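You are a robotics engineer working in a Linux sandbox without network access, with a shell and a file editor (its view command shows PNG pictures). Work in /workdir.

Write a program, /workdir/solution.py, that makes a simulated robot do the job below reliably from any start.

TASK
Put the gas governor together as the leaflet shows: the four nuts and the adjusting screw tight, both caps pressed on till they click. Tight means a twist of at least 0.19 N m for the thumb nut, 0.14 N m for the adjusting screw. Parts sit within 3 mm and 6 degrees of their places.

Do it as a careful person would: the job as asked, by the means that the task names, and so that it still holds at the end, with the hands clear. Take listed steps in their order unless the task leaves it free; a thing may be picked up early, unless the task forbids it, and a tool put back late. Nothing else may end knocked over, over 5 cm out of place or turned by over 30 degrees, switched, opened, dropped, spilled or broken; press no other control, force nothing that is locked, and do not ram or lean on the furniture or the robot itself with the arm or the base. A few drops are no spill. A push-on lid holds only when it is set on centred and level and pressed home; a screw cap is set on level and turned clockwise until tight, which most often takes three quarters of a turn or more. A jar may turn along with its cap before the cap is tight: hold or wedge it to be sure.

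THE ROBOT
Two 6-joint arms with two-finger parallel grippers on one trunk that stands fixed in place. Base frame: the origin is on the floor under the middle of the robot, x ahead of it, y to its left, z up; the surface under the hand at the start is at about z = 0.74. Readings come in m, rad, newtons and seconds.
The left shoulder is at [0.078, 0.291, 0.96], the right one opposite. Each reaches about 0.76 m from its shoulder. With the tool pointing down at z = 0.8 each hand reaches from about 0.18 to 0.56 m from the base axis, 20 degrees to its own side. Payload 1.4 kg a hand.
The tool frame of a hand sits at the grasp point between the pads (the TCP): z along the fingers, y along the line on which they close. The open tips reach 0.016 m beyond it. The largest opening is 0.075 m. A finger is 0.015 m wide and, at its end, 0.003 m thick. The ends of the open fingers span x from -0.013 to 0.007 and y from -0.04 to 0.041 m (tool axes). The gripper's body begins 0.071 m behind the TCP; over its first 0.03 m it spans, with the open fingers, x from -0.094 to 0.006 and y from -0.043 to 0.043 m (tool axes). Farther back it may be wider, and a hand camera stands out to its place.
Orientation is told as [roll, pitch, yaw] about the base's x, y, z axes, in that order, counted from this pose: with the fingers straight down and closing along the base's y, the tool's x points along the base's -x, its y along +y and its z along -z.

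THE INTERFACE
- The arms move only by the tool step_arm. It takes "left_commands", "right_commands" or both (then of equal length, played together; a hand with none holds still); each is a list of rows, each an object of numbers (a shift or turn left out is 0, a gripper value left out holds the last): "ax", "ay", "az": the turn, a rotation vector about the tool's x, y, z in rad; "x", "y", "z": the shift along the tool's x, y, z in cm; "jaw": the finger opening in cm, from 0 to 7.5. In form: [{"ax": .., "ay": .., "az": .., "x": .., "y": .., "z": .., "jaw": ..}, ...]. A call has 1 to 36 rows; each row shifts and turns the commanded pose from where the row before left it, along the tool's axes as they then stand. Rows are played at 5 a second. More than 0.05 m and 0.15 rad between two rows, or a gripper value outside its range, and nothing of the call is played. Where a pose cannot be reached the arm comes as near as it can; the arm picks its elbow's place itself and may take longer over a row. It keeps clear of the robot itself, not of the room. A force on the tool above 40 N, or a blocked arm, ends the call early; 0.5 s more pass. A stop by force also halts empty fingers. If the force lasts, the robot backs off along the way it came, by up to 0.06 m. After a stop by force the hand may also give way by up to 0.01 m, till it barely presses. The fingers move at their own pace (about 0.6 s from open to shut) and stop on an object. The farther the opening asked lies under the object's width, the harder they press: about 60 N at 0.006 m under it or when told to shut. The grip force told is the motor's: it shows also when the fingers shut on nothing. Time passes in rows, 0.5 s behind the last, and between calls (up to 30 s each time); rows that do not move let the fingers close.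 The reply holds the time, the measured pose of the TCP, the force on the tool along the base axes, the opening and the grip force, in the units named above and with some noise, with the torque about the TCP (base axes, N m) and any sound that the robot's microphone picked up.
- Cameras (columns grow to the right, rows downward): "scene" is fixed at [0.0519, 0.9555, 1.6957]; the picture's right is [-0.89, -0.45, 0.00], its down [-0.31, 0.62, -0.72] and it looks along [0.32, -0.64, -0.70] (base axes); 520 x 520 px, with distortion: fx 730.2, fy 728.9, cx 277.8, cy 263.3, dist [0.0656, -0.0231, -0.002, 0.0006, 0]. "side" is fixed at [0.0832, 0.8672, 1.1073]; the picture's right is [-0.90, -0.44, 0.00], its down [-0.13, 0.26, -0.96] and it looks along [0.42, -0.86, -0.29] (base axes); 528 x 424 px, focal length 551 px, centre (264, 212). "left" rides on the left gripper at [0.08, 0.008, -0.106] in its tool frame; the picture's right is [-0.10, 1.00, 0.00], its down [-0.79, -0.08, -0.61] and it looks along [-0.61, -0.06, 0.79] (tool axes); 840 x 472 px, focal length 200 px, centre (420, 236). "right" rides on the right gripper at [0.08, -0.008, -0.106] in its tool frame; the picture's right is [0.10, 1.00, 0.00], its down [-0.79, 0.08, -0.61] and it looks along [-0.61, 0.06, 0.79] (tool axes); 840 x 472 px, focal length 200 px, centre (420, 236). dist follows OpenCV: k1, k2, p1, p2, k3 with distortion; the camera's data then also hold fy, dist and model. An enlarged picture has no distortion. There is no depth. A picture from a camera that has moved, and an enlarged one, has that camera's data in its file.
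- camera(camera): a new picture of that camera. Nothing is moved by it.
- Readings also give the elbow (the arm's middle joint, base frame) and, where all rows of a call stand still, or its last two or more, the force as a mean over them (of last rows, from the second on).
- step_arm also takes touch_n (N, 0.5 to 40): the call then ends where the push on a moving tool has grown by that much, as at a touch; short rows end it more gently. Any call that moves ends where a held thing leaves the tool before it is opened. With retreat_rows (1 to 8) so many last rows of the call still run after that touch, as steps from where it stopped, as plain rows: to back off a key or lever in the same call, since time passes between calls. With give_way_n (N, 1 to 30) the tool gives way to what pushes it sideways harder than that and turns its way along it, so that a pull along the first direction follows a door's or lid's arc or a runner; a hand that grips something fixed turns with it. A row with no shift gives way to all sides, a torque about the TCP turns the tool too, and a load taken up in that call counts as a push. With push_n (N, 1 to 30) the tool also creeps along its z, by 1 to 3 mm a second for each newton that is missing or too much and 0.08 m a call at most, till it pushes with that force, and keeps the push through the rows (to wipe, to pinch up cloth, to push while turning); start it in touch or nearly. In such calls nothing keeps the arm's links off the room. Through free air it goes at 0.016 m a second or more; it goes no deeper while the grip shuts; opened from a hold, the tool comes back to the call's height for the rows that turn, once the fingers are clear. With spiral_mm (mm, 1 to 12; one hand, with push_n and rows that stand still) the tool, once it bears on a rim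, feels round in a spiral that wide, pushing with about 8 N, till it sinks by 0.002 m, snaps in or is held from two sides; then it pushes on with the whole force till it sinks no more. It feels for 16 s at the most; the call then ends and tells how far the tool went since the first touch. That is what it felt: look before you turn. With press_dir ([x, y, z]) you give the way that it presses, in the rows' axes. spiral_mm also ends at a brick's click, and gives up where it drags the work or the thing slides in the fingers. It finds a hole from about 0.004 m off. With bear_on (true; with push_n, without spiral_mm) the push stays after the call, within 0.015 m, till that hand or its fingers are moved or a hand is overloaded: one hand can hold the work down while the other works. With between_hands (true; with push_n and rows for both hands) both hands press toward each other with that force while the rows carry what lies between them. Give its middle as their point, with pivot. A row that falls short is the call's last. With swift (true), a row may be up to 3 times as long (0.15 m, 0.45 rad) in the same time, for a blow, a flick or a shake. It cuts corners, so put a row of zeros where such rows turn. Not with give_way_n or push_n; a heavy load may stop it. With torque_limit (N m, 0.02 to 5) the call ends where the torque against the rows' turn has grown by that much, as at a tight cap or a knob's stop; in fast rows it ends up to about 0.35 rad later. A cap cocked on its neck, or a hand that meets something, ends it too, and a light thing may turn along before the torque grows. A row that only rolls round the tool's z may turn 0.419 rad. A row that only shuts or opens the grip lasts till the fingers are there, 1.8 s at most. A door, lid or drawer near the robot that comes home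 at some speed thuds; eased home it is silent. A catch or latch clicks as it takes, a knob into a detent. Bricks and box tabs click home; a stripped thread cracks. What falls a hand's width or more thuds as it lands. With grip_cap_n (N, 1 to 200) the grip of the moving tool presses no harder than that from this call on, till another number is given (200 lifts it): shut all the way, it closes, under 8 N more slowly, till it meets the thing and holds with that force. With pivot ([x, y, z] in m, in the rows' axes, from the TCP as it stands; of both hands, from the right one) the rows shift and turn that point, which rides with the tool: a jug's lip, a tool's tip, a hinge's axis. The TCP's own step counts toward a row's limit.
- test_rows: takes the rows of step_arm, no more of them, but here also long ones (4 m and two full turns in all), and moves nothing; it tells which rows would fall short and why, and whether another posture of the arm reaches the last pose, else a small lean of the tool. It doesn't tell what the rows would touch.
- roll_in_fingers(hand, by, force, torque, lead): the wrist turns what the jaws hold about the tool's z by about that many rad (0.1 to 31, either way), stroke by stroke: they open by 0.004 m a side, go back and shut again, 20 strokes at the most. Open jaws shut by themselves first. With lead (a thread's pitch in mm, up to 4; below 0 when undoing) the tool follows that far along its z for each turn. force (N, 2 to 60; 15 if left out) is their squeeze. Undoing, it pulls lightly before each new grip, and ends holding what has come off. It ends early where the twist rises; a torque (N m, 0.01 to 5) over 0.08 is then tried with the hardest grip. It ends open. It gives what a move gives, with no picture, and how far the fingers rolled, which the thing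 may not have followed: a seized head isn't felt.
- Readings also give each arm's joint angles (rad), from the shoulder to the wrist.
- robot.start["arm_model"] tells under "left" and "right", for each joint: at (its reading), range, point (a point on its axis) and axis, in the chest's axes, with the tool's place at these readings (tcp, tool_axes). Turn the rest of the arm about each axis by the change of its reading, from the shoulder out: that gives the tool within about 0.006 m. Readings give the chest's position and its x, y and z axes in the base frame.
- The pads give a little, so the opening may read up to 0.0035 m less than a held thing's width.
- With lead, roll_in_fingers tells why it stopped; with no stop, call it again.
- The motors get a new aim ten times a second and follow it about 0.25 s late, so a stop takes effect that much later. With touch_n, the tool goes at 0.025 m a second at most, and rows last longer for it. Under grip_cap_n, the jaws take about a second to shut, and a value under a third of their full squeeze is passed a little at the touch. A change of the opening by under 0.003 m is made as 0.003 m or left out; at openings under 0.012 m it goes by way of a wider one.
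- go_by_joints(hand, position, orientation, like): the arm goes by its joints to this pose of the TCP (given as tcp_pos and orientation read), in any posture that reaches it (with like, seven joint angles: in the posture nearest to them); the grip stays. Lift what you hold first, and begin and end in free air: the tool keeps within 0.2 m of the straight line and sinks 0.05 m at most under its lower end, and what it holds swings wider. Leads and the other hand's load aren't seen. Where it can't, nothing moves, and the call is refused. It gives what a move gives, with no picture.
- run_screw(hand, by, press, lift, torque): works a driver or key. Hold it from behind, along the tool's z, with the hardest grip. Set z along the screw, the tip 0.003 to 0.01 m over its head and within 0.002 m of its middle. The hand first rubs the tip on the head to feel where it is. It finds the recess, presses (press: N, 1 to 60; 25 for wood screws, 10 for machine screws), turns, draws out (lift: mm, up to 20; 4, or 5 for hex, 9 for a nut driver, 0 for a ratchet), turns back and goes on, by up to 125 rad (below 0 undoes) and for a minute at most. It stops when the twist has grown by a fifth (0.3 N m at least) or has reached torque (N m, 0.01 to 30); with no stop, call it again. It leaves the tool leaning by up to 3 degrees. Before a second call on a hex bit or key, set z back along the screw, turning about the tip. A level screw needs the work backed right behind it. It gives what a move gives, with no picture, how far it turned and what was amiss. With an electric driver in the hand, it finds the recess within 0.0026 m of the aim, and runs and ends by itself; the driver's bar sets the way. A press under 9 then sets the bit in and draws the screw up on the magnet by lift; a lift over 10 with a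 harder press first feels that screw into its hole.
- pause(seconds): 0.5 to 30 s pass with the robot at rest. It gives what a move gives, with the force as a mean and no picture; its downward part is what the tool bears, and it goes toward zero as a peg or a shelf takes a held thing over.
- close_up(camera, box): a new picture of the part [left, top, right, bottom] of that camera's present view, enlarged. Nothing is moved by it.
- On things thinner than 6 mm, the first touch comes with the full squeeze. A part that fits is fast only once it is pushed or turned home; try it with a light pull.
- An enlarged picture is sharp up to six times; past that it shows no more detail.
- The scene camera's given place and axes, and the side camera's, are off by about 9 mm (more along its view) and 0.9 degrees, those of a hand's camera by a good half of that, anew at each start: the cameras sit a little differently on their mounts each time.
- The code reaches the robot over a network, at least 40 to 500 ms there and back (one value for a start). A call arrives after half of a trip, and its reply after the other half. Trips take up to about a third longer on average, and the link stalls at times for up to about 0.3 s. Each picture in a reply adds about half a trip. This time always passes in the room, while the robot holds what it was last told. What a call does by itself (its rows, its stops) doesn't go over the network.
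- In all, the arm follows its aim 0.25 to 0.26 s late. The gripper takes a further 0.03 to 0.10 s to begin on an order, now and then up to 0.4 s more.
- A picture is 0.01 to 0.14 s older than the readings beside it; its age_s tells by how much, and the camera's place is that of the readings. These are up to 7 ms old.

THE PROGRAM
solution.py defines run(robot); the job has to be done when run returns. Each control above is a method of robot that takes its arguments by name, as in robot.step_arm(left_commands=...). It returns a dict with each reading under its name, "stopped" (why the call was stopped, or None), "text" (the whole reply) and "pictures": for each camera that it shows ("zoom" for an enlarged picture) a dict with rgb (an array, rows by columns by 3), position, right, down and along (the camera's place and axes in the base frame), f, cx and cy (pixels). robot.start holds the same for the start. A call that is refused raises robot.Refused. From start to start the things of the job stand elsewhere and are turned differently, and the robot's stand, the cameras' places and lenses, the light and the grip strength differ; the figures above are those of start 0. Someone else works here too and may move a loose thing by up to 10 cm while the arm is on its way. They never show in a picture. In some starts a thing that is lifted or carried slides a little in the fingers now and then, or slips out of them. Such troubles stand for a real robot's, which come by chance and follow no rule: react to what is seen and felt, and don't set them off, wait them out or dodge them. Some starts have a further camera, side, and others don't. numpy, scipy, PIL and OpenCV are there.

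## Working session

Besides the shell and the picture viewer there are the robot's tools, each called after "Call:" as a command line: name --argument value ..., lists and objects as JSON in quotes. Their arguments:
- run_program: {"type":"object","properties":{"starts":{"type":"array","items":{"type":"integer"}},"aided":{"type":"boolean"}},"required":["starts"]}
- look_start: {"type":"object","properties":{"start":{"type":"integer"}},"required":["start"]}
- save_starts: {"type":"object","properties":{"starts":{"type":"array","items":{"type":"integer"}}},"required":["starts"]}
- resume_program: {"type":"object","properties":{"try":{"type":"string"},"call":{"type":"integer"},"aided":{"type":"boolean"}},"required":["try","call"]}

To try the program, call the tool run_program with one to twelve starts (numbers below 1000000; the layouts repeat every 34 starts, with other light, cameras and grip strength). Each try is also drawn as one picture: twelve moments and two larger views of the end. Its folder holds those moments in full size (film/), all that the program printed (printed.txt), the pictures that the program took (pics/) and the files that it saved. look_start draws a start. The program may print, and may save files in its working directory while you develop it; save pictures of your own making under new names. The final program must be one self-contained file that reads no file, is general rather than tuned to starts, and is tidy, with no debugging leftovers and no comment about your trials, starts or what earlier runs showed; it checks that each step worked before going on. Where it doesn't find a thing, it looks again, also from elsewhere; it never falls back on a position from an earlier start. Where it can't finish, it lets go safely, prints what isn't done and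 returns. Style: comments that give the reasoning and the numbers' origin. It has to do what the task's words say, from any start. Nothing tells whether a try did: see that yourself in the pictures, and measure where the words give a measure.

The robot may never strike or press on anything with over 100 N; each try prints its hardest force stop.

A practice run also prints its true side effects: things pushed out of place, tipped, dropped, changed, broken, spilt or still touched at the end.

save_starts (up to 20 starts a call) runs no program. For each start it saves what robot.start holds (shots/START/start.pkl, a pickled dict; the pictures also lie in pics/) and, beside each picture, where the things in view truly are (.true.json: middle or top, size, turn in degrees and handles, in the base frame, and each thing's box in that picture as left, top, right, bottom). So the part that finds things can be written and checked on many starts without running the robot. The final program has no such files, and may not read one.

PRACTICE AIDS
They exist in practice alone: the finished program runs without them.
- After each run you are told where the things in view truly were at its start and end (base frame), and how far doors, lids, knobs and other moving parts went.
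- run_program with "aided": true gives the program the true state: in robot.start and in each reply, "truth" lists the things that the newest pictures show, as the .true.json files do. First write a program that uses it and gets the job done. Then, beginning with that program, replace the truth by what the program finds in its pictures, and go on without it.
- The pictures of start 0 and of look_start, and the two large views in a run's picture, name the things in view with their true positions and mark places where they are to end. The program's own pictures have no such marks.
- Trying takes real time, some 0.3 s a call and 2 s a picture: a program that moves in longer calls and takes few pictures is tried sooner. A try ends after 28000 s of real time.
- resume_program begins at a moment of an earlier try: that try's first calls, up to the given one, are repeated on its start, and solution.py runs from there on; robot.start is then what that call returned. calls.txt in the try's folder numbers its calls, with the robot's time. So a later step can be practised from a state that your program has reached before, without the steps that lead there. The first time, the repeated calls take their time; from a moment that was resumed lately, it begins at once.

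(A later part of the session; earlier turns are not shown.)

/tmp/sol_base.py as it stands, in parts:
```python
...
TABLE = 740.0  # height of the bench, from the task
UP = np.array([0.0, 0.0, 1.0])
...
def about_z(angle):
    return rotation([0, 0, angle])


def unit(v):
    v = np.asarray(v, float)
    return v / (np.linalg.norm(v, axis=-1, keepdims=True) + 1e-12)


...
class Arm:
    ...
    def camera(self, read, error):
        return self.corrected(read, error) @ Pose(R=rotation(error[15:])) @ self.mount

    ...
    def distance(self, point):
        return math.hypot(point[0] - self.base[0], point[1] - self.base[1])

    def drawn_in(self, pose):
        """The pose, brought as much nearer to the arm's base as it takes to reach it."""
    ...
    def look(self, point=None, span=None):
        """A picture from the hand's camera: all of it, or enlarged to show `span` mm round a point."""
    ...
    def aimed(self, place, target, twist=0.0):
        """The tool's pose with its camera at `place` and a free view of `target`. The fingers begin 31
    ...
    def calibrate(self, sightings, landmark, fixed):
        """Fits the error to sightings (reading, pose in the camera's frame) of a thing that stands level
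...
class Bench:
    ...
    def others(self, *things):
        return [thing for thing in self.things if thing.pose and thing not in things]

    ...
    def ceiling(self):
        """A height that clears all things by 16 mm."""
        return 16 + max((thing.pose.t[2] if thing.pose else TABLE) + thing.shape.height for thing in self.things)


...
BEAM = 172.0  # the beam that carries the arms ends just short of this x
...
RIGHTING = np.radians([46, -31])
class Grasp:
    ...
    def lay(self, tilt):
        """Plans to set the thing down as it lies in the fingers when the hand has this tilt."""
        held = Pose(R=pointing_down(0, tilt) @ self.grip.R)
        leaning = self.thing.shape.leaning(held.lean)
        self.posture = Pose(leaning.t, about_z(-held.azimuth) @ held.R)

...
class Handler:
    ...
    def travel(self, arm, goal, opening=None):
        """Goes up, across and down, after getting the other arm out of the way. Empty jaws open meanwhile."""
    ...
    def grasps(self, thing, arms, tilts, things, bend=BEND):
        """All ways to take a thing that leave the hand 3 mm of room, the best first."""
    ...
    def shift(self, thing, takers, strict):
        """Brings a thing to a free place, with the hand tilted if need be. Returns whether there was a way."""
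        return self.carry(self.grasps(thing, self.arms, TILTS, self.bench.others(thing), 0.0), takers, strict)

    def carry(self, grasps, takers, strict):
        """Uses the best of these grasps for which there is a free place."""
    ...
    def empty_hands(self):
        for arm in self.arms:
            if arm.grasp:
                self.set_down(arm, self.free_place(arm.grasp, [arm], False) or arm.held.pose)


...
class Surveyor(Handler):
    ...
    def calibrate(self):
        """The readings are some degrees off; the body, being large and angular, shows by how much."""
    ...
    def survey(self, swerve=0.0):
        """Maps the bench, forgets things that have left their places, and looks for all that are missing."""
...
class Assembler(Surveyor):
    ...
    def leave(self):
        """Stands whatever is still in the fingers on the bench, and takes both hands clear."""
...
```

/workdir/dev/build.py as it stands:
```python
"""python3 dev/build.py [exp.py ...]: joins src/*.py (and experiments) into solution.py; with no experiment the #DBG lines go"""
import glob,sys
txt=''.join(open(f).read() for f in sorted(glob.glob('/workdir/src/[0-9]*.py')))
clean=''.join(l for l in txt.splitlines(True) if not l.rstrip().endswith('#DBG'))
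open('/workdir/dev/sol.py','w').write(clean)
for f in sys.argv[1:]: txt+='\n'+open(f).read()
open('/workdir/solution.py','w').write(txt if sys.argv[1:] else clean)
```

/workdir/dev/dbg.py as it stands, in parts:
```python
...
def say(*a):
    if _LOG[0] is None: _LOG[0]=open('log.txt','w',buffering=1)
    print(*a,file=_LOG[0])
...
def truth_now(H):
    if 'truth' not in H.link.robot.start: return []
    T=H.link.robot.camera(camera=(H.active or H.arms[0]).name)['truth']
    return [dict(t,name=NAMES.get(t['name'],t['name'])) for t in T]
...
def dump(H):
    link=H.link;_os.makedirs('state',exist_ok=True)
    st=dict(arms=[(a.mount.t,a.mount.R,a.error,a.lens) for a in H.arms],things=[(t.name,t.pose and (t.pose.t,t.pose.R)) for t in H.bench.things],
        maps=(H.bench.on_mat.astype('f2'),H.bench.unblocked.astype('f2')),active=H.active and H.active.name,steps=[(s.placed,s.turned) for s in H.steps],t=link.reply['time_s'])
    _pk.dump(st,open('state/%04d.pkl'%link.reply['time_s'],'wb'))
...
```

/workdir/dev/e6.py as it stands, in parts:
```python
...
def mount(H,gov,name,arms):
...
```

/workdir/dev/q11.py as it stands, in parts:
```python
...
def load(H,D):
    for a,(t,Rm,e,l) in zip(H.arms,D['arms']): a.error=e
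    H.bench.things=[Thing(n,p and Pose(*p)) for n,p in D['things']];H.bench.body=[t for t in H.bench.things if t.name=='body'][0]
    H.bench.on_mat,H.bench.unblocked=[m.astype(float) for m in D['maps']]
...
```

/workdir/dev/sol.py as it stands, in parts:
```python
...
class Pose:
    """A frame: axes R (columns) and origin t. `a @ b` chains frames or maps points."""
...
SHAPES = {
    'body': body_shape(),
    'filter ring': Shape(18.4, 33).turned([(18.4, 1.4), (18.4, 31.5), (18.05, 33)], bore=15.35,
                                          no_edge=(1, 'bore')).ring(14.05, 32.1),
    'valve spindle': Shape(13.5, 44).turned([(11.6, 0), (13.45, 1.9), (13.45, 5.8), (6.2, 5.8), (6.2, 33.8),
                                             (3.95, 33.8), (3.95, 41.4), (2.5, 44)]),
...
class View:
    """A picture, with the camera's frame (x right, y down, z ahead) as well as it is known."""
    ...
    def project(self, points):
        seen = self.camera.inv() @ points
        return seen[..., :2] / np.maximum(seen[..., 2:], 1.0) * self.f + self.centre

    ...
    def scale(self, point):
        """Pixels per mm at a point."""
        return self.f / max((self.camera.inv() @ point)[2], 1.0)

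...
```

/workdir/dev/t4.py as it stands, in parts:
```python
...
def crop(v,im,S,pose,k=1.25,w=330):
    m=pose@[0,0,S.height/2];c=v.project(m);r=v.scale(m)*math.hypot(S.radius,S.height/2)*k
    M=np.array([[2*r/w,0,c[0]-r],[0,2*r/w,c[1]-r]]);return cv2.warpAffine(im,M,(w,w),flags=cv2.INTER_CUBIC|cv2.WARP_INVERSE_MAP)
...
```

View /workdir/runs/058_start102/dbg/132.jpg

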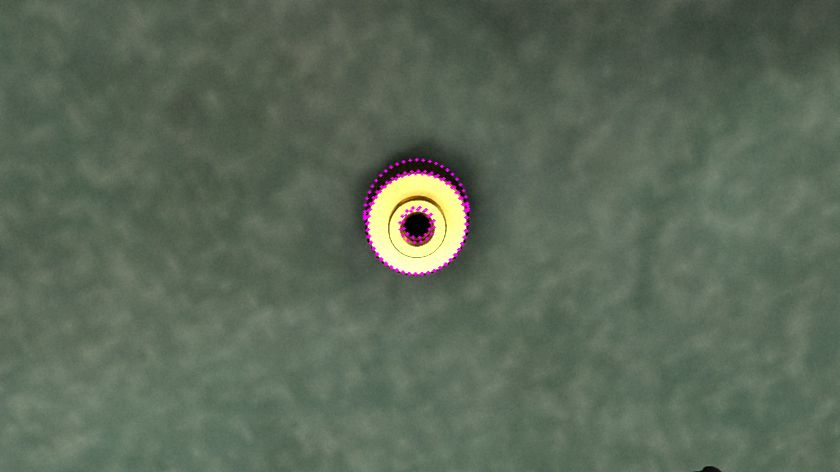

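```bash
cd /workdir; ls runs/058_start102/pics | head -5; ls runs/058_start102/pics | wc -l; sed -n 290,352p runs/058_start102/log.txt | cut -c1-170
```

```text
000_left.json
000_left.png
000_right.json
000_right.png
000_scene.json
492
STEP thumb nut 860.7
shift thumb nut [614.14 147.66] [470.00 190.00] 0 0 left 37
#124 observe thumb nut 0.69/141 [-0.67  0.76 -1.02 -0.00]
#125 observe thumb nut 0.67/137 [-0.37  0.28 -0.45 -0.00]
t875 l lower p [606.27 147.46 758.50] F [-1.90  0.70 -0.40] w35.6 g0 
t877 l shut p [607.03 148.26 757.61] F [-0.80  0.90  0.50] w23.2 g29 
#126 inspect thumb nut 0.66/112 [ 0.02 -0.45 -0.64  0.50  0.32 -0.38]
#127 inspect thumb nut 0.61/113 [-0.15 -0.08  0.27  0.12  0.07 -0.09]
t890 l lower p [464.57 189.32 757.67] F [-1.20 -0.60 -0.10] w23.2 g28 stopped in row 8 (left hand): the force on the tool changed 
t892 l lower p [465.87 189.13 757.27] F [ 0.40 -0.10 -0.30] w23.2 g28 stopped in row 3 (left hand): the force on the tool changed 
#128 observe thumb nut 0.66/141 [ 0.66 -0.81 -0.89 -0.00]
#129 observe thumb nut 0.71/155 [-0.75 -0.15 -0.82 -0.00]
#130 observe thumb nut 0.71/155 [-0.23 -0.84  0.45  0.00]
t908 l lower p [471.87 188.37 758.88] F [-0.50  0.40  0.40] w36.0 g0 
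t910 l shut p [471.57 188.07 758.78] F [-0.30  0.80  1.50] w22.6 g28 
#131 inspect thumb nut 0.71/121 [ 0.25 -0.26  0.10  0.08  0.81 -0.00]
  STOP t914 stopped in row 5 (left hand): the held thing left the tool; the commanded pose is now the measured one
TROUBLE the thumb nut is not in the fingers 915.0
#132 examine thumb nut 0.60/156 [440.31 161.44 736.28   0.39   0.53   0.60]
surveyed 964.7 [('thumb nut', [623.0, 91.0]), ('thumb nut', [551.0, -191.0]), ('adjusting screw', [354.0, -38.0]), ('dust cap', [371.0, -224.0]), ('test point cap', [481.
STEP thumb nut 964.7
#133 observe thumb nut 0.66/155 [-0.40 -0.86 -4.03 -0.00]
#134 observe thumb nut 0.59/155 [ 0.11 -0.95 -0.52  0.00]
t978 l lower p [440.36 159.04 757.60] F [-1.20  0.50  0.60] w35.8 g0 
t979 l lower p [440.14 160.05 754.87] F [-2.20  0.80  1.80] w35.8 g0 
t981 l shut p [440.34 159.55 754.78] F [ 1.50 -0.80  2.20] w22.6 g28 
#135 inspect thumb nut 0.62/119 [ 0.52  0.00 -0.04  0.14  0.68 -0.00]
#136 inspect thumb nut 0.66/119 [ 0.09 -0.02 -0.15  0.07  0.05 -0.00]
#137 observe body 0.51/840 [ 1.84 -1.05  0.99  0.20]
#138 inspect thumb nut 0.66/120 [ 0.17 -0.02 -0.21  0.12  0.22 -0.00]
#139 observe body 0.52/631 [-1.15 -0.27  0.31  0.00]
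#140 observe body 0.56/634 [-0.26 -0.08 -0.01 -0.10]
  sink [-0.39 -0.11 17.26] [ 1.90  0.30 -0.50] 
  sink [ 0.31  0.10 15.43] [-0.40  0.50 -1.40] 
  sink [ 0.10  0.50 13.73] [-1.70  0.60 -0.20] 
  sink [ 0.50 -0.10 11.60] [-1.00  0.70 -0.50] 
  sink [ 0.07 -0.40  9.03] [ 0.80 -0.20 -0.50] 
  sink [-0.23  0.50  8.12] [ 1.00 -0.10 -0.90] 
  sink [-0.04  0.61  6.22] [-0.20  1.00  0.20] 
  sink [-0.97  0.01  4.12] [-2.90  0.20  0.40] 
  sink [-0.17 -0.99  2.40] [-0.80  0.80 -0.30] 
  sink [ 0.13 -0.29  0.39] [-0.90  0.30 -0.30] 
ends thumb nut [ 0.13 -0.29 -1.61] [0 0]
TRUE thumb nut [-0.00 -1.00 54.00] seat 54 tilt 180 rel 123 body [363.00 280.00] 86.0
#141 observe body 0.38/788 [0.29 1.19 0.34 0.22]
#142 observe body 0.41/788 [0.22 1.20 0.47 0.21]
#143 sight thumb nut 0.46/144 [-39.74 -38.68  50.98  60.00   3.69]
#144 observe body 0.54/886 [-0.33  0.65 -0.55 -0.14]
#145 observe body 0.51/853 [-0.65 -0.06 -0.27  0.03]
#146 observe body 0.48/846 [-0.60 -0.25 -0.14 -0.09]
TRUE thumb nut [ 1.00 -1.00 54.00] seat 54 tilt 180 rel 123 body [363.00 280.00] 86.0
#147 observe body 0.53/854 [-0.64  0.46  0.13  0.06]
twists [0.00 0.03 0.07 0.05 0.02 0.02 0.05 0.04 0.03 0.08 0.03 0.05 0.03 0.05 0.02 0.04 0.03]
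#148 observe body 0.45/708 [-0.21  0.63  0.24  0.68]
twists [0.00 0.06 0.06 0.01 0.02 0.02 0.04 0.02 0.04 0.03 0.06 0.03 0.02 0.04 0.03 0.01 0.05]
#149 observe body 0.50/711 [-0.08  0.26  0.18  0.08]
twists [0.00 0.04 0.03 0.03 0.06 0.04 0.07 0.01 0.08 0.04 0.07 0.04 0.09 0.08 0.02 0.06 0.09]
#150 observe body 0.50/714 [-0.48  0.19 -0.23  0.01]
twists [0.00 0.04 0.04 0.06 0.04 0.05 0.04 0.05 0.06 0.02 0.03 0.06 0.05 0.09 0.09 0.05 0.03]
#151 observe body 0.50/713 [-0.72  0.16  0.16 -0.05]
twists [0.00 0.04 0.04 0.06 0.02 0.05 0.06 0.03 0.04 0.05 0.03 0.02 0.06 0.06 0.03 0.09 0.05]
TROUBLE the thumb nut does not get tight 1311.0
STEP thumb nut 1311.0
```

```bash
cd /workdir; cat > dev/e18.py <<'EOF'
def true_of(H,name,near):
    T=[t for t in truth_now(H) if t['name']==name]
    if not T: return None
    t=min(T,key=lambda t:np.linalg.norm(1000*np.array(t['centre'][:2])-near[:2]))
    return t['tilt'],np.round(1000*np.array(t['centre'])-near,1)
def mid(th): return th.pose@[0,0,th.shape.height/2]
def topple(H,th):
    gs=H.grasps(th,H.arms,RIGHTING,H.bench.others(th))
    for g in gs: g.lay(RIGHTING.sum()-g.tilt)
    gs=[g for g in gs if g.posture.lean>th.pose.lean+1]
    return H.carry(gs,H.arms,False)
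SHOTS=[]
def shoot(H,th):
    spot=mid(th)*[1,1,0]+[0,0,TABLE]
    for k,(out,turn) in enumerate(((95,0),(30,0.0),(160,0.5),(130,-0.7))):
        arm=min(H.arms,key=lambda a:a.distance(spot))
        place=spot+out*(about_z(turn)@unit([*(arm.base-spot[:2]),0]))+(H.bench.ceiling()-TABLE+168)*UP
        place[0]=max(place[0],BEAM+60)
        pose=arm.drawn_in(arm.aimed(place,spot))
        H.travel(arm,arm.drawn_in(arm.aimed(pose@arm.mount.t,spot)),75)
        v=arm.look(spot+10*UP,50)
        SHOTS.append(dict(name=th.name,true=true_of(H,th.name,spot),spot=spot,pic=dict(rgb=v.rgb,f=v.f,cx=v.centre[0]+.5,cy=v.centre[1]+.5),cam=(v.camera.t,v.camera.R),k=k))
    say('SHOT',th.name,SHOTS[-1]['true'])
    _pk.dump(SHOTS,open('shots.pkl','wb'))
def run(robot):
    H=Assembler(robot);H.calibrate();H.survey()
    jobs=['thumb nut','test point cap','dust cap','spring button','adjusting screw']
    for name in jobs:
        c=[t for t in H.bench.others() if t.name==name and not t.toppled]
        if not c: continue
        th=min(c,key=lambda t:min(a.distance(t.pose.t) for a in H.arms))
        say('TOPPLE',name)
        try:
            shoot(H,th)
            for i in range(2):
                if not topple(H,th):
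                    H.shift(th,H.arms,True)
                    if not topple(H,th): say('NO WAY');break
                say('TRUE toppled',name,round(math.degrees(th.pose.lean)),true_of(H,name,mid(th)))
            shoot(H,th)
        except Trouble as e:
            say('TROUBLE in toppling',e)
            try: H.empty_hands();H.survey()
            except Trouble: pass
    dump(H)
    H.leave();say('DONE')
EOF
python3 dev/build.py dev/dbg.py dev/e18.py; cat /tmp/q0.txt /tmp/q1.txt
```

```text
11 2 the test point cap cou [415.   6.] 0 body [345.  -7.] 90 ['r'] | MOVED
```

Call:
run_program --starts '[140,141,143,146,149]' --aided true

```text
start 140: the program ran to its end; ended at 646 s after 584 calls; force stops 0; side effects: none; picture: runs/059_start140/film.png
truly, at the start (base frame, m): governor body middle [0.441, 0.26, 0.775], turned -91.0 degrees; filter ring middle [0.55, 0.287, 0.756], turned -154.0 degrees; valve spindle middle [0.55, 0.473, 0.762], turned -130.0 degrees; diaphragm middle [0.292, 0.179, 0.75], turned 156.0 degrees; spring middle [0.358, 0.445, 0.759], turned -105.0 degrees; spring button middle [0.25, 0.312, 0.747], turned -68.0 degrees; governor cover middle [0.594, 0.102, 0.775], turned -84.0 degrees; thumb nut middle [0.621, 0.208, 0.746], turned -51.0 degrees; thumb nut middle [0.43, -0.071, 0.746], turned 168.0 degrees; thumb nut middle [0.559, -0.151, 0.746], turned 110.0 degrees; thumb nut middle [0.476, 0.02, 0.746], turned 31.0 degrees; adjusting screw middle [0.616, -0.055, 0.752], turned 38.0 degrees; dust cap middle [0.431, 0.126, 0.753], turned 125.0 degrees; test point cap middle [0.38, 0.38, 0.749], turned -104.0 degrees
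truly, at the end (base frame, m): governor body middle [0.441, 0.26, 0.775], turned -91.0 degrees; filter ring middle [0.55, 0.287, 0.756], turned -154.0 degrees; valve spindle middle [0.55, 0.473, 0.762], turned -130.0 degrees; diaphragm middle [0.292, 0.179, 0.75], turned 156.0 degrees; spring middle [0.358, 0.445, 0.759], turned -105.0 degrees; spring button middle [0.291, 0.471, 0.747], turned -61.0 degrees; governor cover middle [0.594, 0.102, 0.775], turned -84.0 degrees; thumb nut middle [0.621, 0.208, 0.746], turned -51.0 degrees; thumb nut middle [0.521, -0.045, 0.746], turned 161.0 degrees; thumb nut middle [0.559, -0.151, 0.746], turned 110.0 degrees; thumb nut middle [0.476, 0.02, 0.746], turned 31.0 degrees; adjusting screw middle [0.448, -0.107, 0.752], turned -19.0 degrees; dust cap middle [0.426, 0.102, 0.762], turned -119.0 degrees; test point cap middle [0.396, 0.385, 0.747], turned -99.0 degrees

start 141: the program ran to its end; ended at 764 s after 583 calls; force stops 0; side effects: none; picture: runs/059_start141/film.png
truly, at the start (base frame, m): governor body middle [0.55, -0.053, 0.775], turned 17.0 degrees; filter ring middle [0.411, 0.129, 0.756], turned 14.0 degrees; valve spindle middle [0.331, 0.251, 0.762], turned 90.0 degrees; diaphragm middle [0.597, 0.346, 0.75], turned 25.0 degrees; spring middle [0.427, -0.032, 0.759], turned -90.0 degrees; spring button middle [0.474, 0.175, 0.747], turned 38.0 degrees; governor cover middle [0.406, -0.317, 0.775], turned -86.0 degrees; thumb nut middle [0.375, 0.016, 0.746], turned -91.0 degrees; thumb nut middle [0.524, -0.164, 0.746], turned 37.0 degrees; thumb nut middle [0.632, -0.237, 0.746], turned 114.0 degrees; thumb nut middle [0.304, -0.02, 0.746], turned 117.0 degrees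; adjusting screw middle [0.53, 0.104, 0.752], turned -108.0 degrees; dust cap middle [0.517, -0.232, 0.753], turned 75.0 degrees; test point cap middle [0.359, 0.14, 0.749], turned 130.0 degrees; swirl disc middle [0.495, 0.62, 0.791], turned -90.0 degrees; swirl disc rest middle [0.495, 0.62, 0.745], turned -90.0 degrees
truly, at the end (base frame, m): governor body middle [0.55, -0.053, 0.775], turned 17.0 degrees; filter ring middle [0.439, 0.043, 0.756], turned -3.0 degrees; valve spindle middle [0.331, 0.251, 0.762], turned 90.0 degrees; diaphragm middle [0.597, 0.346, 0.75], turned 25.0 degrees; spring middle [0.427, -0.032, 0.759], turned -90.0 degrees; spring button middle [0.469, 0.186, 0.753], turned -82.0 degrees; governor cover middle [0.406, -0.317, 0.775], turned -86.0 degrees; thumb nut middle [0.375, 0.016, 0.746], turned -91.0 degrees; thumb nut middle [0.524, -0.164, 0.746], turned 37.0 degrees; thumb nut middle [0.632, -0.237, 0.746], turned 114.0 degrees; thumb nut middle [0.32, -0.035, 0.746], turned -111.0 degrees; adjusting screw middle [0.425, 0.116, 0.754], turned 47.0 degrees; dust cap middle [0.455, -0.201, 0.762], turned 104.0 degrees; test point cap middle [0.359, 0.14, 0.749], turned 130.0 degrees; swirl disc middle [0.495, 0.62, 0.791], turned -90.0 degrees; swirl disc rest middle [0.495, 0.62, 0.745], turned -90.0 degrees

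start 143: the program ran to its end; ended at 1072 s after 723 calls; force stops 0; side effects: none; picture: runs/059_start143/film.png
truly, at the start (base frame, m): governor body middle [0.4, 0.222, 0.775], turned 82.0 degrees; filter ring middle [0.421, -0.173, 0.756], turned -100.0 degrees; valve spindle middle [0.46, 0.065, 0.762], turned 25.0 degrees; diaphragm middle [0.563, 0.265, 0.75], turned -167.0 degrees; spring middle [0.282, 0.242, 0.759], turned -97.0 degrees; spring button middle [0.4, 0.076, 0.747], turned -71.0 degrees; governor cover middle [0.317, -0.317, 0.775], turned -168.0 degrees; thumb nut middle [0.455, -0.079, 0.746], turned 56.0 degrees; thumb nut middle [0.532, -0.154, 0.746], turned -5.0 degrees; thumb nut middle [0.529, 0.022, 0.746], turned 93.0 degrees; thumb nut middle [0.558, -0.328, 0.746], turned 78.0 degrees; adjusting screw middle [0.36, -0.049, 0.752], turned -90.0 degrees; dust cap middle [0.288, -0.169, 0.753], turned -107.0 degrees; test point cap middle [0.307, 0.344, 0.749], turned -157.0 degrees; governor leaflet middle [0.758, 0.052, 0.873], turned -90.0 degrees
truly, at the end (base frame, m): governor body middle [0.4, 0.222, 0.775], turned 82.0 degrees; filter ring middle [0.421, -0.173, 0.756], turned -100.0 degrees; valve spindle middle [0.46, 0.065, 0.762], turned 25.0 degrees; diaphragm middle [0.563, 0.265, 0.75], turned -167.0 degrees; spring middle [0.282, 0.242, 0.759], turned -97.0 degrees; spring button middle [0.34, 0.089, 0.747], turned 96.0 degrees; governor cover middle [0.317, -0.317, 0.775], turned -168.0 degrees; thumb nut middle [0.432, -0.095, 0.752], turned -37.0 degrees; thumb nut middle [0.532, -0.154, 0.746], turned -5.0 degrees; thumb nut middle [0.529, 0.022, 0.746], turned 93.0 degrees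; thumb nut middle [0.558, -0.328, 0.746], turned 78.0 degrees; adjusting screw middle [0.372, -0.017, 0.752], turned -19.0 degrees; dust cap middle [0.282, -0.061, 0.753], turned -156.0 degrees; test point cap middle [0.351, 0.34, 0.749], turned 24.0 degrees

start 146: the program ran to its end; ended at 807 s after 634 calls; force stops 0; side effects: none; picture: runs/059_start146/film.png
truly, at the start (base frame, m): governor body middle [0.503, 0.026, 0.775], turned -94.0 degrees; filter ring middle [0.384, 0.135, 0.756], turned 174.0 degrees; valve spindle middle [0.533, 0.137, 0.762], turned -20.0 degrees; diaphragm middle [0.454, 0.332, 0.75], turned 36.0 degrees; spring middle [0.612, 0.24, 0.759], turned 48.0 degrees; spring button middle [0.282, 0.13, 0.747], turned 30.0 degrees; governor cover middle [0.535, -0.286, 0.775], turned -64.0 degrees; thumb nut middle [0.334, 0.031, 0.746], turned -120.0 degrees; thumb nut middle [0.563, -0.177, 0.746], turned 54.0 degrees; thumb nut middle [0.53, -0.104, 0.746], turned -147.0 degrees; thumb nut middle [0.391, -0.181, 0.746], turned 116.0 degrees; adjusting screw middle [0.309, -0.217, 0.752], turned -130.0 degrees; dust cap middle [0.41, -0.095, 0.753], turned 24.0 degrees; test point cap middle [0.56, 0.279, 0.749], turned -29.0 degrees; swirl disc middle [0.445, 0.67, 0.791], turned -90.0 degrees; swirl disc rest middle [0.445, 0.67, 0.745], turned -90.0 degrees
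truly, at the end (base frame, m): governor body middle [0.503, 0.026, 0.775], turned -94.0 degrees; filter ring middle [0.384, 0.135, 0.756], turned 174.0 degrees; valve spindle middle [0.533, 0.137, 0.762], turned -20.0 degrees; diaphragm middle [0.454, 0.332, 0.75], turned 36.0 degrees; spring middle [0.612, 0.24, 0.759], turned 48.0 degrees; spring button middle [0.29, 0.131, 0.747], turned -23.0 degrees; governor cover middle [0.535, -0.286, 0.775], turned -64.0 degrees; thumb nut middle [0.334, 0.031, 0.746], turned -120.0 degrees; thumb nut middle [0.563, -0.177, 0.746], turned 54.0 degrees; thumb nut middle [0.53, -0.104, 0.746], turned -147.0 degrees; thumb nut middle [0.393, -0.184, 0.746], turned 67.0 degrees; adjusting screw middle [0.318, -0.17, 0.754], turned -32.0 degrees; dust cap middle [0.421, -0.095, 0.761], turned 119.0 degrees; test point cap middle [0.468, 0.205, 0.748], turned -104.0 degrees; swirl disc middle [0.445, 0.67, 0.791], turned -90.0 degrees; swirl disc rest middle [0.445, 0.67, 0.745], turned -90.0 degrees

start 149: the program ran to its end; ended at 746 s after 609 calls; force stops 0; side effects: none; picture: runs/059_start149/film.png
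truly, at the start (base frame, m): governor body middle [0.478, 0.166, 0.775], turned -88.0 degrees; filter ring middle [0.519, 0.513, 0.756], turned -24.0 degrees; valve spindle middle [0.37, 0.118, 0.762], turned 70.0 degrees; diaphragm middle [0.511, 0.352, 0.75], turned 106.0 degrees; spring middle [0.376, 0.395, 0.759], turned -82.0 degrees; spring button middle [0.283, 0.371, 0.747], turned 105.0 degrees; governor cover middle [0.543, -0.047, 0.775], turned 145.0 degrees; thumb nut middle [0.353, -0.008, 0.746], turned 119.0 degrees; thumb nut middle [0.292, 0.29, 0.746], turned 25.0 degrees; thumb nut middle [0.287, -0.157, 0.746], turned -101.0 degrees; thumb nut middle [0.266, 0.026, 0.746], turned -104.0 degrees; adjusting screw middle [0.623, 0.154, 0.752], turned -80.0 degrees; dust cap middle [0.552, -0.172, 0.753], turned 116.0 degrees; test point cap middle [0.425, 0.295, 0.749], turned 168.0 degrees; governor leaflet middle [0.764, 0.273, 0.873], turned -87.0 degrees
truly, at the end (base frame, m):
```

```bash
cd /workdir; for s in 140 141 143 146 149; do echo == $s; grep -h "SHOT\|TROUBLE\|NO WAY\|TRUE\|^shift" runs/059_start$s/log.txt | cut -c1-110; done; cat /tmp/q0.txt /tmp/q1.txt
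```

```text
== 140
SHOT thumb nut (0, array([-4.50, -1.90,  6.00]))
shift thumb nut [434.47 -69.10] [415.26 -61.47] 0 77 right -31
TROUBLE in toppling the thumb nut is not where it was
SHOT test point cap (0, array([ 0.80, -2.10,  9.00]))
shift test point cap [379.17 382.05] [388.68 383.77] 0 77 left -31
TRUE toppled test point cap 90 (90, array([-0.50, -0.80,  1.20]))
shift test point cap [390.38 383.55] [403.90 383.64] 90 90 left 0
NO WAY
SHOT test point cap (90, array([0.30, 0.20, 7.00]))
SHOT dust cap (0, array([-0.90,  1.20, 13.00]))
shift dust cap [431.87 124.75] [436.54  93.68] 0 77 left -31
TRUE toppled dust cap 90 (90, array([-0.60,  3.40,  0.50]))
shift dust cap [437.54  95.18] [436.84  93.51] 90 90 left 0
NO WAY
SHOT dust cap (90, array([ 0.40,  2.50, 22.00]))
SHOT spring button (0, array([ 0.20, -0.30,  7.00]))
shift spring button [249.79 312.27] [293.63 481.34] 0 77 left -31
TRUE toppled spring button 90 (90, array([ 1.50, -2.50, -0.00]))
shift spring button [290.13 481.01] [290.84 476.46] 90 167 left -31
TRUE toppled spring button 180 (180, array([ 0.80, -2.60, -0.60]))
SHOT spring button (180, array([ 0.80, -2.60,  7.00]))
SHOT adjusting screw (0, array([-5.10, -2.50, 12.00]))
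shift adjusting screw [621.13 -52.46] [ 442.33 -121.95] 0 77 right 46
TRUE toppled adjusting screw 98 (99, array([-2.80, -3.20, -0.30]))
shift adjusting screw [ 442.20 -116.99] [ 440.97 -109.51] 98 175 right -31
TRUE toppled adjusting screw 180 (180, array([3.10, 1.10, 1.80]))
SHOT adjusting screw (180, array([ 3.10,  1.10, 12.00]))
== 141
SHOT thumb nut (0, array([-0.00, -3.50,  6.00]))
shift thumb nut [304.03 -16.49] [324.44 -30.48] 0 77 right -31
TRUE toppled thumb nut 90 (90, array([ 2.30, -1.20,  0.50]))
shift thumb nut [328.22 -34.11] [320.87 -33.83] 90 167 left 46
TRUE toppled thumb nut 180 (180, array([1.20, 1.90, 1.00]))
SHOT thumb nut (180, array([1.20, 1.90, 6.00]))
SHOT test point cap (0, array([-1.20,  0.20,  9.00]))
shift test point cap [360.19 139.84] [340.36 138.06] 0 77 left -31
TROUBLE in toppling the filter ring is not where it was
SHOT dust cap (0, array([-3.00, -2.30, 13.00]))
shift dust cap [ 519.99 -229.74] [ 467.75 -196.77] 0 77 right -31
TRUE toppled dust cap 90 (90, array([ 2.20, -0.10,  2.50]))
shift dust cap [ 465.94 -198.59] [ 468.09 -196.69] 90 90 right 0
NO WAY
SHOT dust cap (90, array([-0.40, -0.50, 22.00]))
SHOT spring button (0, array([-1.40,  1.60,  7.00]))
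shift spring button [475.43 173.38] [477.24 191.00] 0 77 left -31
TRUE toppled spring button 90 (90, array([ 1.90, -0.60,  0.50]))
shift spring button [476.57 191.72] [477.43 191.03] 90 90 left 0
NO WAY
SHOT spring button (90, array([-0.10,  0.30, 13.00]))
SHOT adjusting screw (0, array([-4.30,  1.80, 12.00]))
shift adjusting screw [534.31 102.17] [435.86 109.49] 0 77 left -31
TRUE toppled adjusting screw 98 (99, array([ 0.80, -0.20,  1.10]))
shift adjusting screw [433.03 107.17] [436.04 109.40] 98 98 left 0
NO WAY
SHOT adjusting screw (99, array([-1.00,  1.80, 14.00]))
== 143
SHOT thumb nut (0, array([4.00, 4.50, 6.00]))
shift thumb nut [450.96 -83.50] [428.88 -89.99] 0 77 right -31
TRUE toppled thumb nut 90 (90, array([8.70, 1.40, 2.50]))
shift thumb nut [432.21 -93.22] [428.98 -89.86] 90 90 right 0
NO WAY
SHOT thumb nut (90, array([ 7.20,  0.50, 12.00]))
SHOT test point cap (0, array([-0.30,  0.00,  9.00]))
shift test point cap [307.30 343.96] [357.53 344.49] 0 77 left -31
TRUE toppled test point cap 90 (90, array([-0.40,  0.10,  0.60]))
shift test point cap [361.23 343.44] [352.01 340.28] 90 167 left -31
TRUE toppled test point cap 180 (180, array([-0.80, -0.70,  1.00]))
SHOT test point cap (180, array([-0.80, -0.70,  9.00]))
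SHOT dust cap (0, array([ 8.40,  1.10, 13.00]))
shift dust cap [ 279.58 -170.12] [ 312.82 -144.42] 0 77 right -31
TRUE toppled dust cap 90 (90, array([12.90, -1.20,  3.40]))
shift dust cap [ 309.28 -145.05] [ 312.54 -128.80] 90 90 right 0
shift dust cap [ 312.75 -128.32] [272.07 -65.79] 90 167 left 46
TRUE toppled dust cap 180 (180, array([ 7.20,  1.90, -3.20]))
SHOT dust cap (180, array([ 7.20,  1.90, 13.00]))
SHOT spring button (0, array([3.30, 3.70, 7.00]))
shift spring button [396.74  72.29] [337.80  91.75] 0 77 left 46
TRUE toppled spring button 90 (90, array([ 4.40,  3.40, -2.60]))
shift spring button [333.58  89.48] [329.09  89.62] 90 90 left 0
shift spring button [328.76  89.15] [335.65  86.56] 90 167 left 46
TRUE toppled spring button 180 (180, array([ 4.50,  3.30, -3.80]))
SHOT spring button (180, array([4.50, 3.30, 7.00]))
SHOT adjusting screw (0, array([ 5.30, -1.40, 12.00]))
shift adjusting screw [354.67 -47.63] [374.42 -42.28] 0 77 right -31
TRUE toppled adjusting screw 98 (99, array([7.90, 1.10, 3.50]))
shift adjusting screw [370.31 -38.75] [365.75 -20.79] 98 175 left -31
TRUE toppled adjusting screw 180 (180, array([ 4.20,  4.70, -5.40]))
SHOT adjusting screw (180, array([ 4.20,  4.70, 12.00]))
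== 146
SHOT thumb nut (0, array([-4.30, -0.50,  6.00]))
shift thumb nut [ 395.33 -180.48] [ 400.99 -182.94] 0 77 right -31
TRUE toppled thumb nut 90 (90, array([3.20, 1.90, 3.80]))
shift thumb nut [ 397.84 -177.58] [ 396.38 -184.53] 90 167 right -31
TRUE toppled thumb nut 180 (180, array([2.40, 3.40, 2.50]))
SHOT thumb nut (180, array([2.40, 3.40, 6.00]))
SHOT test point cap (0, array([-1.10, -1.30,  9.00]))
shift test point cap [561.08 280.30] [478.54 203.02] 0 77 left -31
TRUE toppled test point cap 90 (90, array([-0.90, -0.10,  0.30]))
shift test point cap [479.64 199.02] [478.77 202.97] 90 90 left 0
NO WAY
SHOT test point cap (90, array([-0.50, -1.00,  8.00]))
SHOT dust cap (0, array([-6.80, -0.90, 13.00]))
shift dust cap [416.83 -94.07] [421.35 -88.35] 0 77 right -31
TRUE toppled dust cap 90 (90, array([-0.10,  2.20,  2.70]))
shift dust cap [423.84 -89.54] [436.77 -88.39] 90 90 right 12
NO WAY
SHOT dust cap (90, array([-4.40, -0.80, 21.00]))
SHOT spring button (0, array([-1.50,  0.10,  7.00]))
shift spring button [283.50 129.87] [293.72 123.71] 0 77 left -31
TRUE toppled spring button 90 (90, array([-0.70,  2.40,  0.80]))
shift spring button [294.53 126.13] [290.86 128.55] 90 167 left -31
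TRUE toppled spring button 180 (180, array([-1.00,  1.00,  0.40]))
SHOT spring button (180, array([-1.00,  1.00,  7.00]))
SHOT adjusting screw (0, array([-2.70,  1.20, 12.00]))
shift adjusting screw [ 311.74 -218.18] [ 327.91 -160.74] 0 77 right -31
TRUE toppled adjusting screw 98 (99, array([3.40, 1.10, 3.60]))
shift adjusting screw [ 328.62 -163.67] [ 328.04 -160.59] 98 98 right 0
NO WAY
SHOT adjusting screw (99, array([-1.60, -0.20, 14.00]))
== 149
SHOT thumb nut (0, array([ 1.20, -1.40,  6.00]))
shift thumb nut [290.84 291.40] [356.33 294.89] 0 77 left -31
TRUE toppled thumb nut 90 (90, array([ 1.10, -0.70, -0.60]))
shift thumb nut [356.42 297.66] [356.50 294.89] 90 90 left 0
NO WAY
SHOT thumb nut (90, array([ 1.60, -0.90, 12.00]))
SHOT test point cap (0, array([ 1.20, -1.30,  9.00]))
shift test point cap [423.76 296.34] [418.75 325.62] 0 77 left -31
TRUE toppled test point cap 90 (90, array([ 0.50, -0.50,  0.20]))
shift test point cap [421.48 327.16] [418.98 325.64] 90 90 left 0
NO WAY
SHOT test point cap (90, array([1.70, 0.20, 7.00]))
SHOT dust cap (0, array([-3.40, -2.40, 13.00]))
shift dust cap [ 555.45 -169.59] [ 482.78 -196.88] 0 77 right -31
TRUE toppled dust cap 90 (90, array([ 5.90, -0.80,  3.50]))
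shift dust cap [ 483.28 -198.16] [ 483.12 -196.80] 90 90 right 0
NO WAY
SHOT dust cap (90, array([ 1.20, -1.20, 21.00]))
SHOT spring button (0, array([ 1.00, -0.20,  7.00]))
shift spring button [282.02 371.21] [309.34 450.88] 0 77 left -31
TRUE toppled spring button 90 (90, array([ 0.40,  0.30, -0.20]))
shift spring button [308.20 449.66] [306.00 446.36] 90 167 left -31
TRUE toppled spring button 180 (180, array([ 0.60,  0.10, -0.50]))
SHOT spring button (180, array([0.60, 0.10, 7.00]))
SHOT adjusting screw (0, array([-2.90,  1.20, 12.00]))
shift adjusting screw [625.89 152.81] [358.40 194.76] 0 77 left 46
TRUE toppled adjusting screw 98 (99, array([ 4.30, -0.30,  0.80]))
shift adjusting screw [360.04 200.92] [289.63 -51.03] 98 175 right 46
TRUE toppled adjusting screw 180 None
SHOT adjusting screw None
11 2 the test point cap cou [415.   6.] 0 body [345.  -7.] 90 ['r'] | MOVED
disturbances 116 bad 1 picks 309 time 207
6 3 the thumb nut could no [691. -13.] 0 body [345.  19.] -90 ['l'] | MOVED
disturbances 106 bad 1 picks 291 time 214
disturbances 120 bad 0 picks 308 time 175
0 5 the thumb nut could no [642. 159.] 0 body [444. 124.] -97 ['l'] | MOVED
4 5 the thumb nut could no [644. 246.] 0 body [441. 260.] -91 ['l'] | MOVED
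13 5 the dust cap could not [ 617. -239.] 0 body [432. 197.] -16 ['l'] | MOVED
disturbances 118 bad 3 picks 305 time 172
disturbances 96 bad 0 picks 277 time 119
14 3 the thumb nut could no [703. -55.] 0 body [395. 460.] 25 ['l'] | 
disturbances 100 bad 1 picks 272 time 226
3 4 the thumb nut could no [183.  -8.] 0 body [335. 157.] -35 ['l'] | MOVED
14 4 the thumb nut could no [695.   9.] 0 body [396. 461.] 25 ['l'] | MOVED
disturbances 101 bad 2 picks 271 time 139
3 5 the spring button coul [190. 474.] 0 body [336. 148.] -29 ['l'] | MOVED
12 5 the thumb nut could no [191.  59.] 0 body [357.  -9.] 0 ['l'] | MOVED
disturbances 103 bad 2 picks 276 time 142
```

```bash
cd /workdir; cat > dev/u1.py <<'EOF'
from sol import *
import pickle,glob
from PIL import Image
S=[s for f in sorted(glob.glob('/workdir/runs/059_*/shots.pkl')) for s in pickle.load(open(f,'rb'))]
rows=[]
for name in ['thumb nut','test point cap','dust cap','spring button','adjusting screw']:
    row=[]
    for tilt,n in ((180,4),(0,2)):
        for s in [s for s in S if s['name']==name and s['true'] and s['true'][0]==tilt][:n]:
            v=View(s['pic'],Pose(*s['cam']));c=v.project(s['spot']+[0,0,10]);h=v.scale(s['spot'])*SHAPES[name].size*1.5
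            row.append(np.array(Image.fromarray(v.rgb).crop((c[0]-h,c[1]-h,c[0]+h,c[1]+h)).resize((220,220),Image.BICUBIC)))
    rows.append(np.hstack(row))
Image.fromarray(np.vstack(rows)).save('/tmp/u.png')
EOF
cd dev; python3 u1.py
```

```text
(no output)
```

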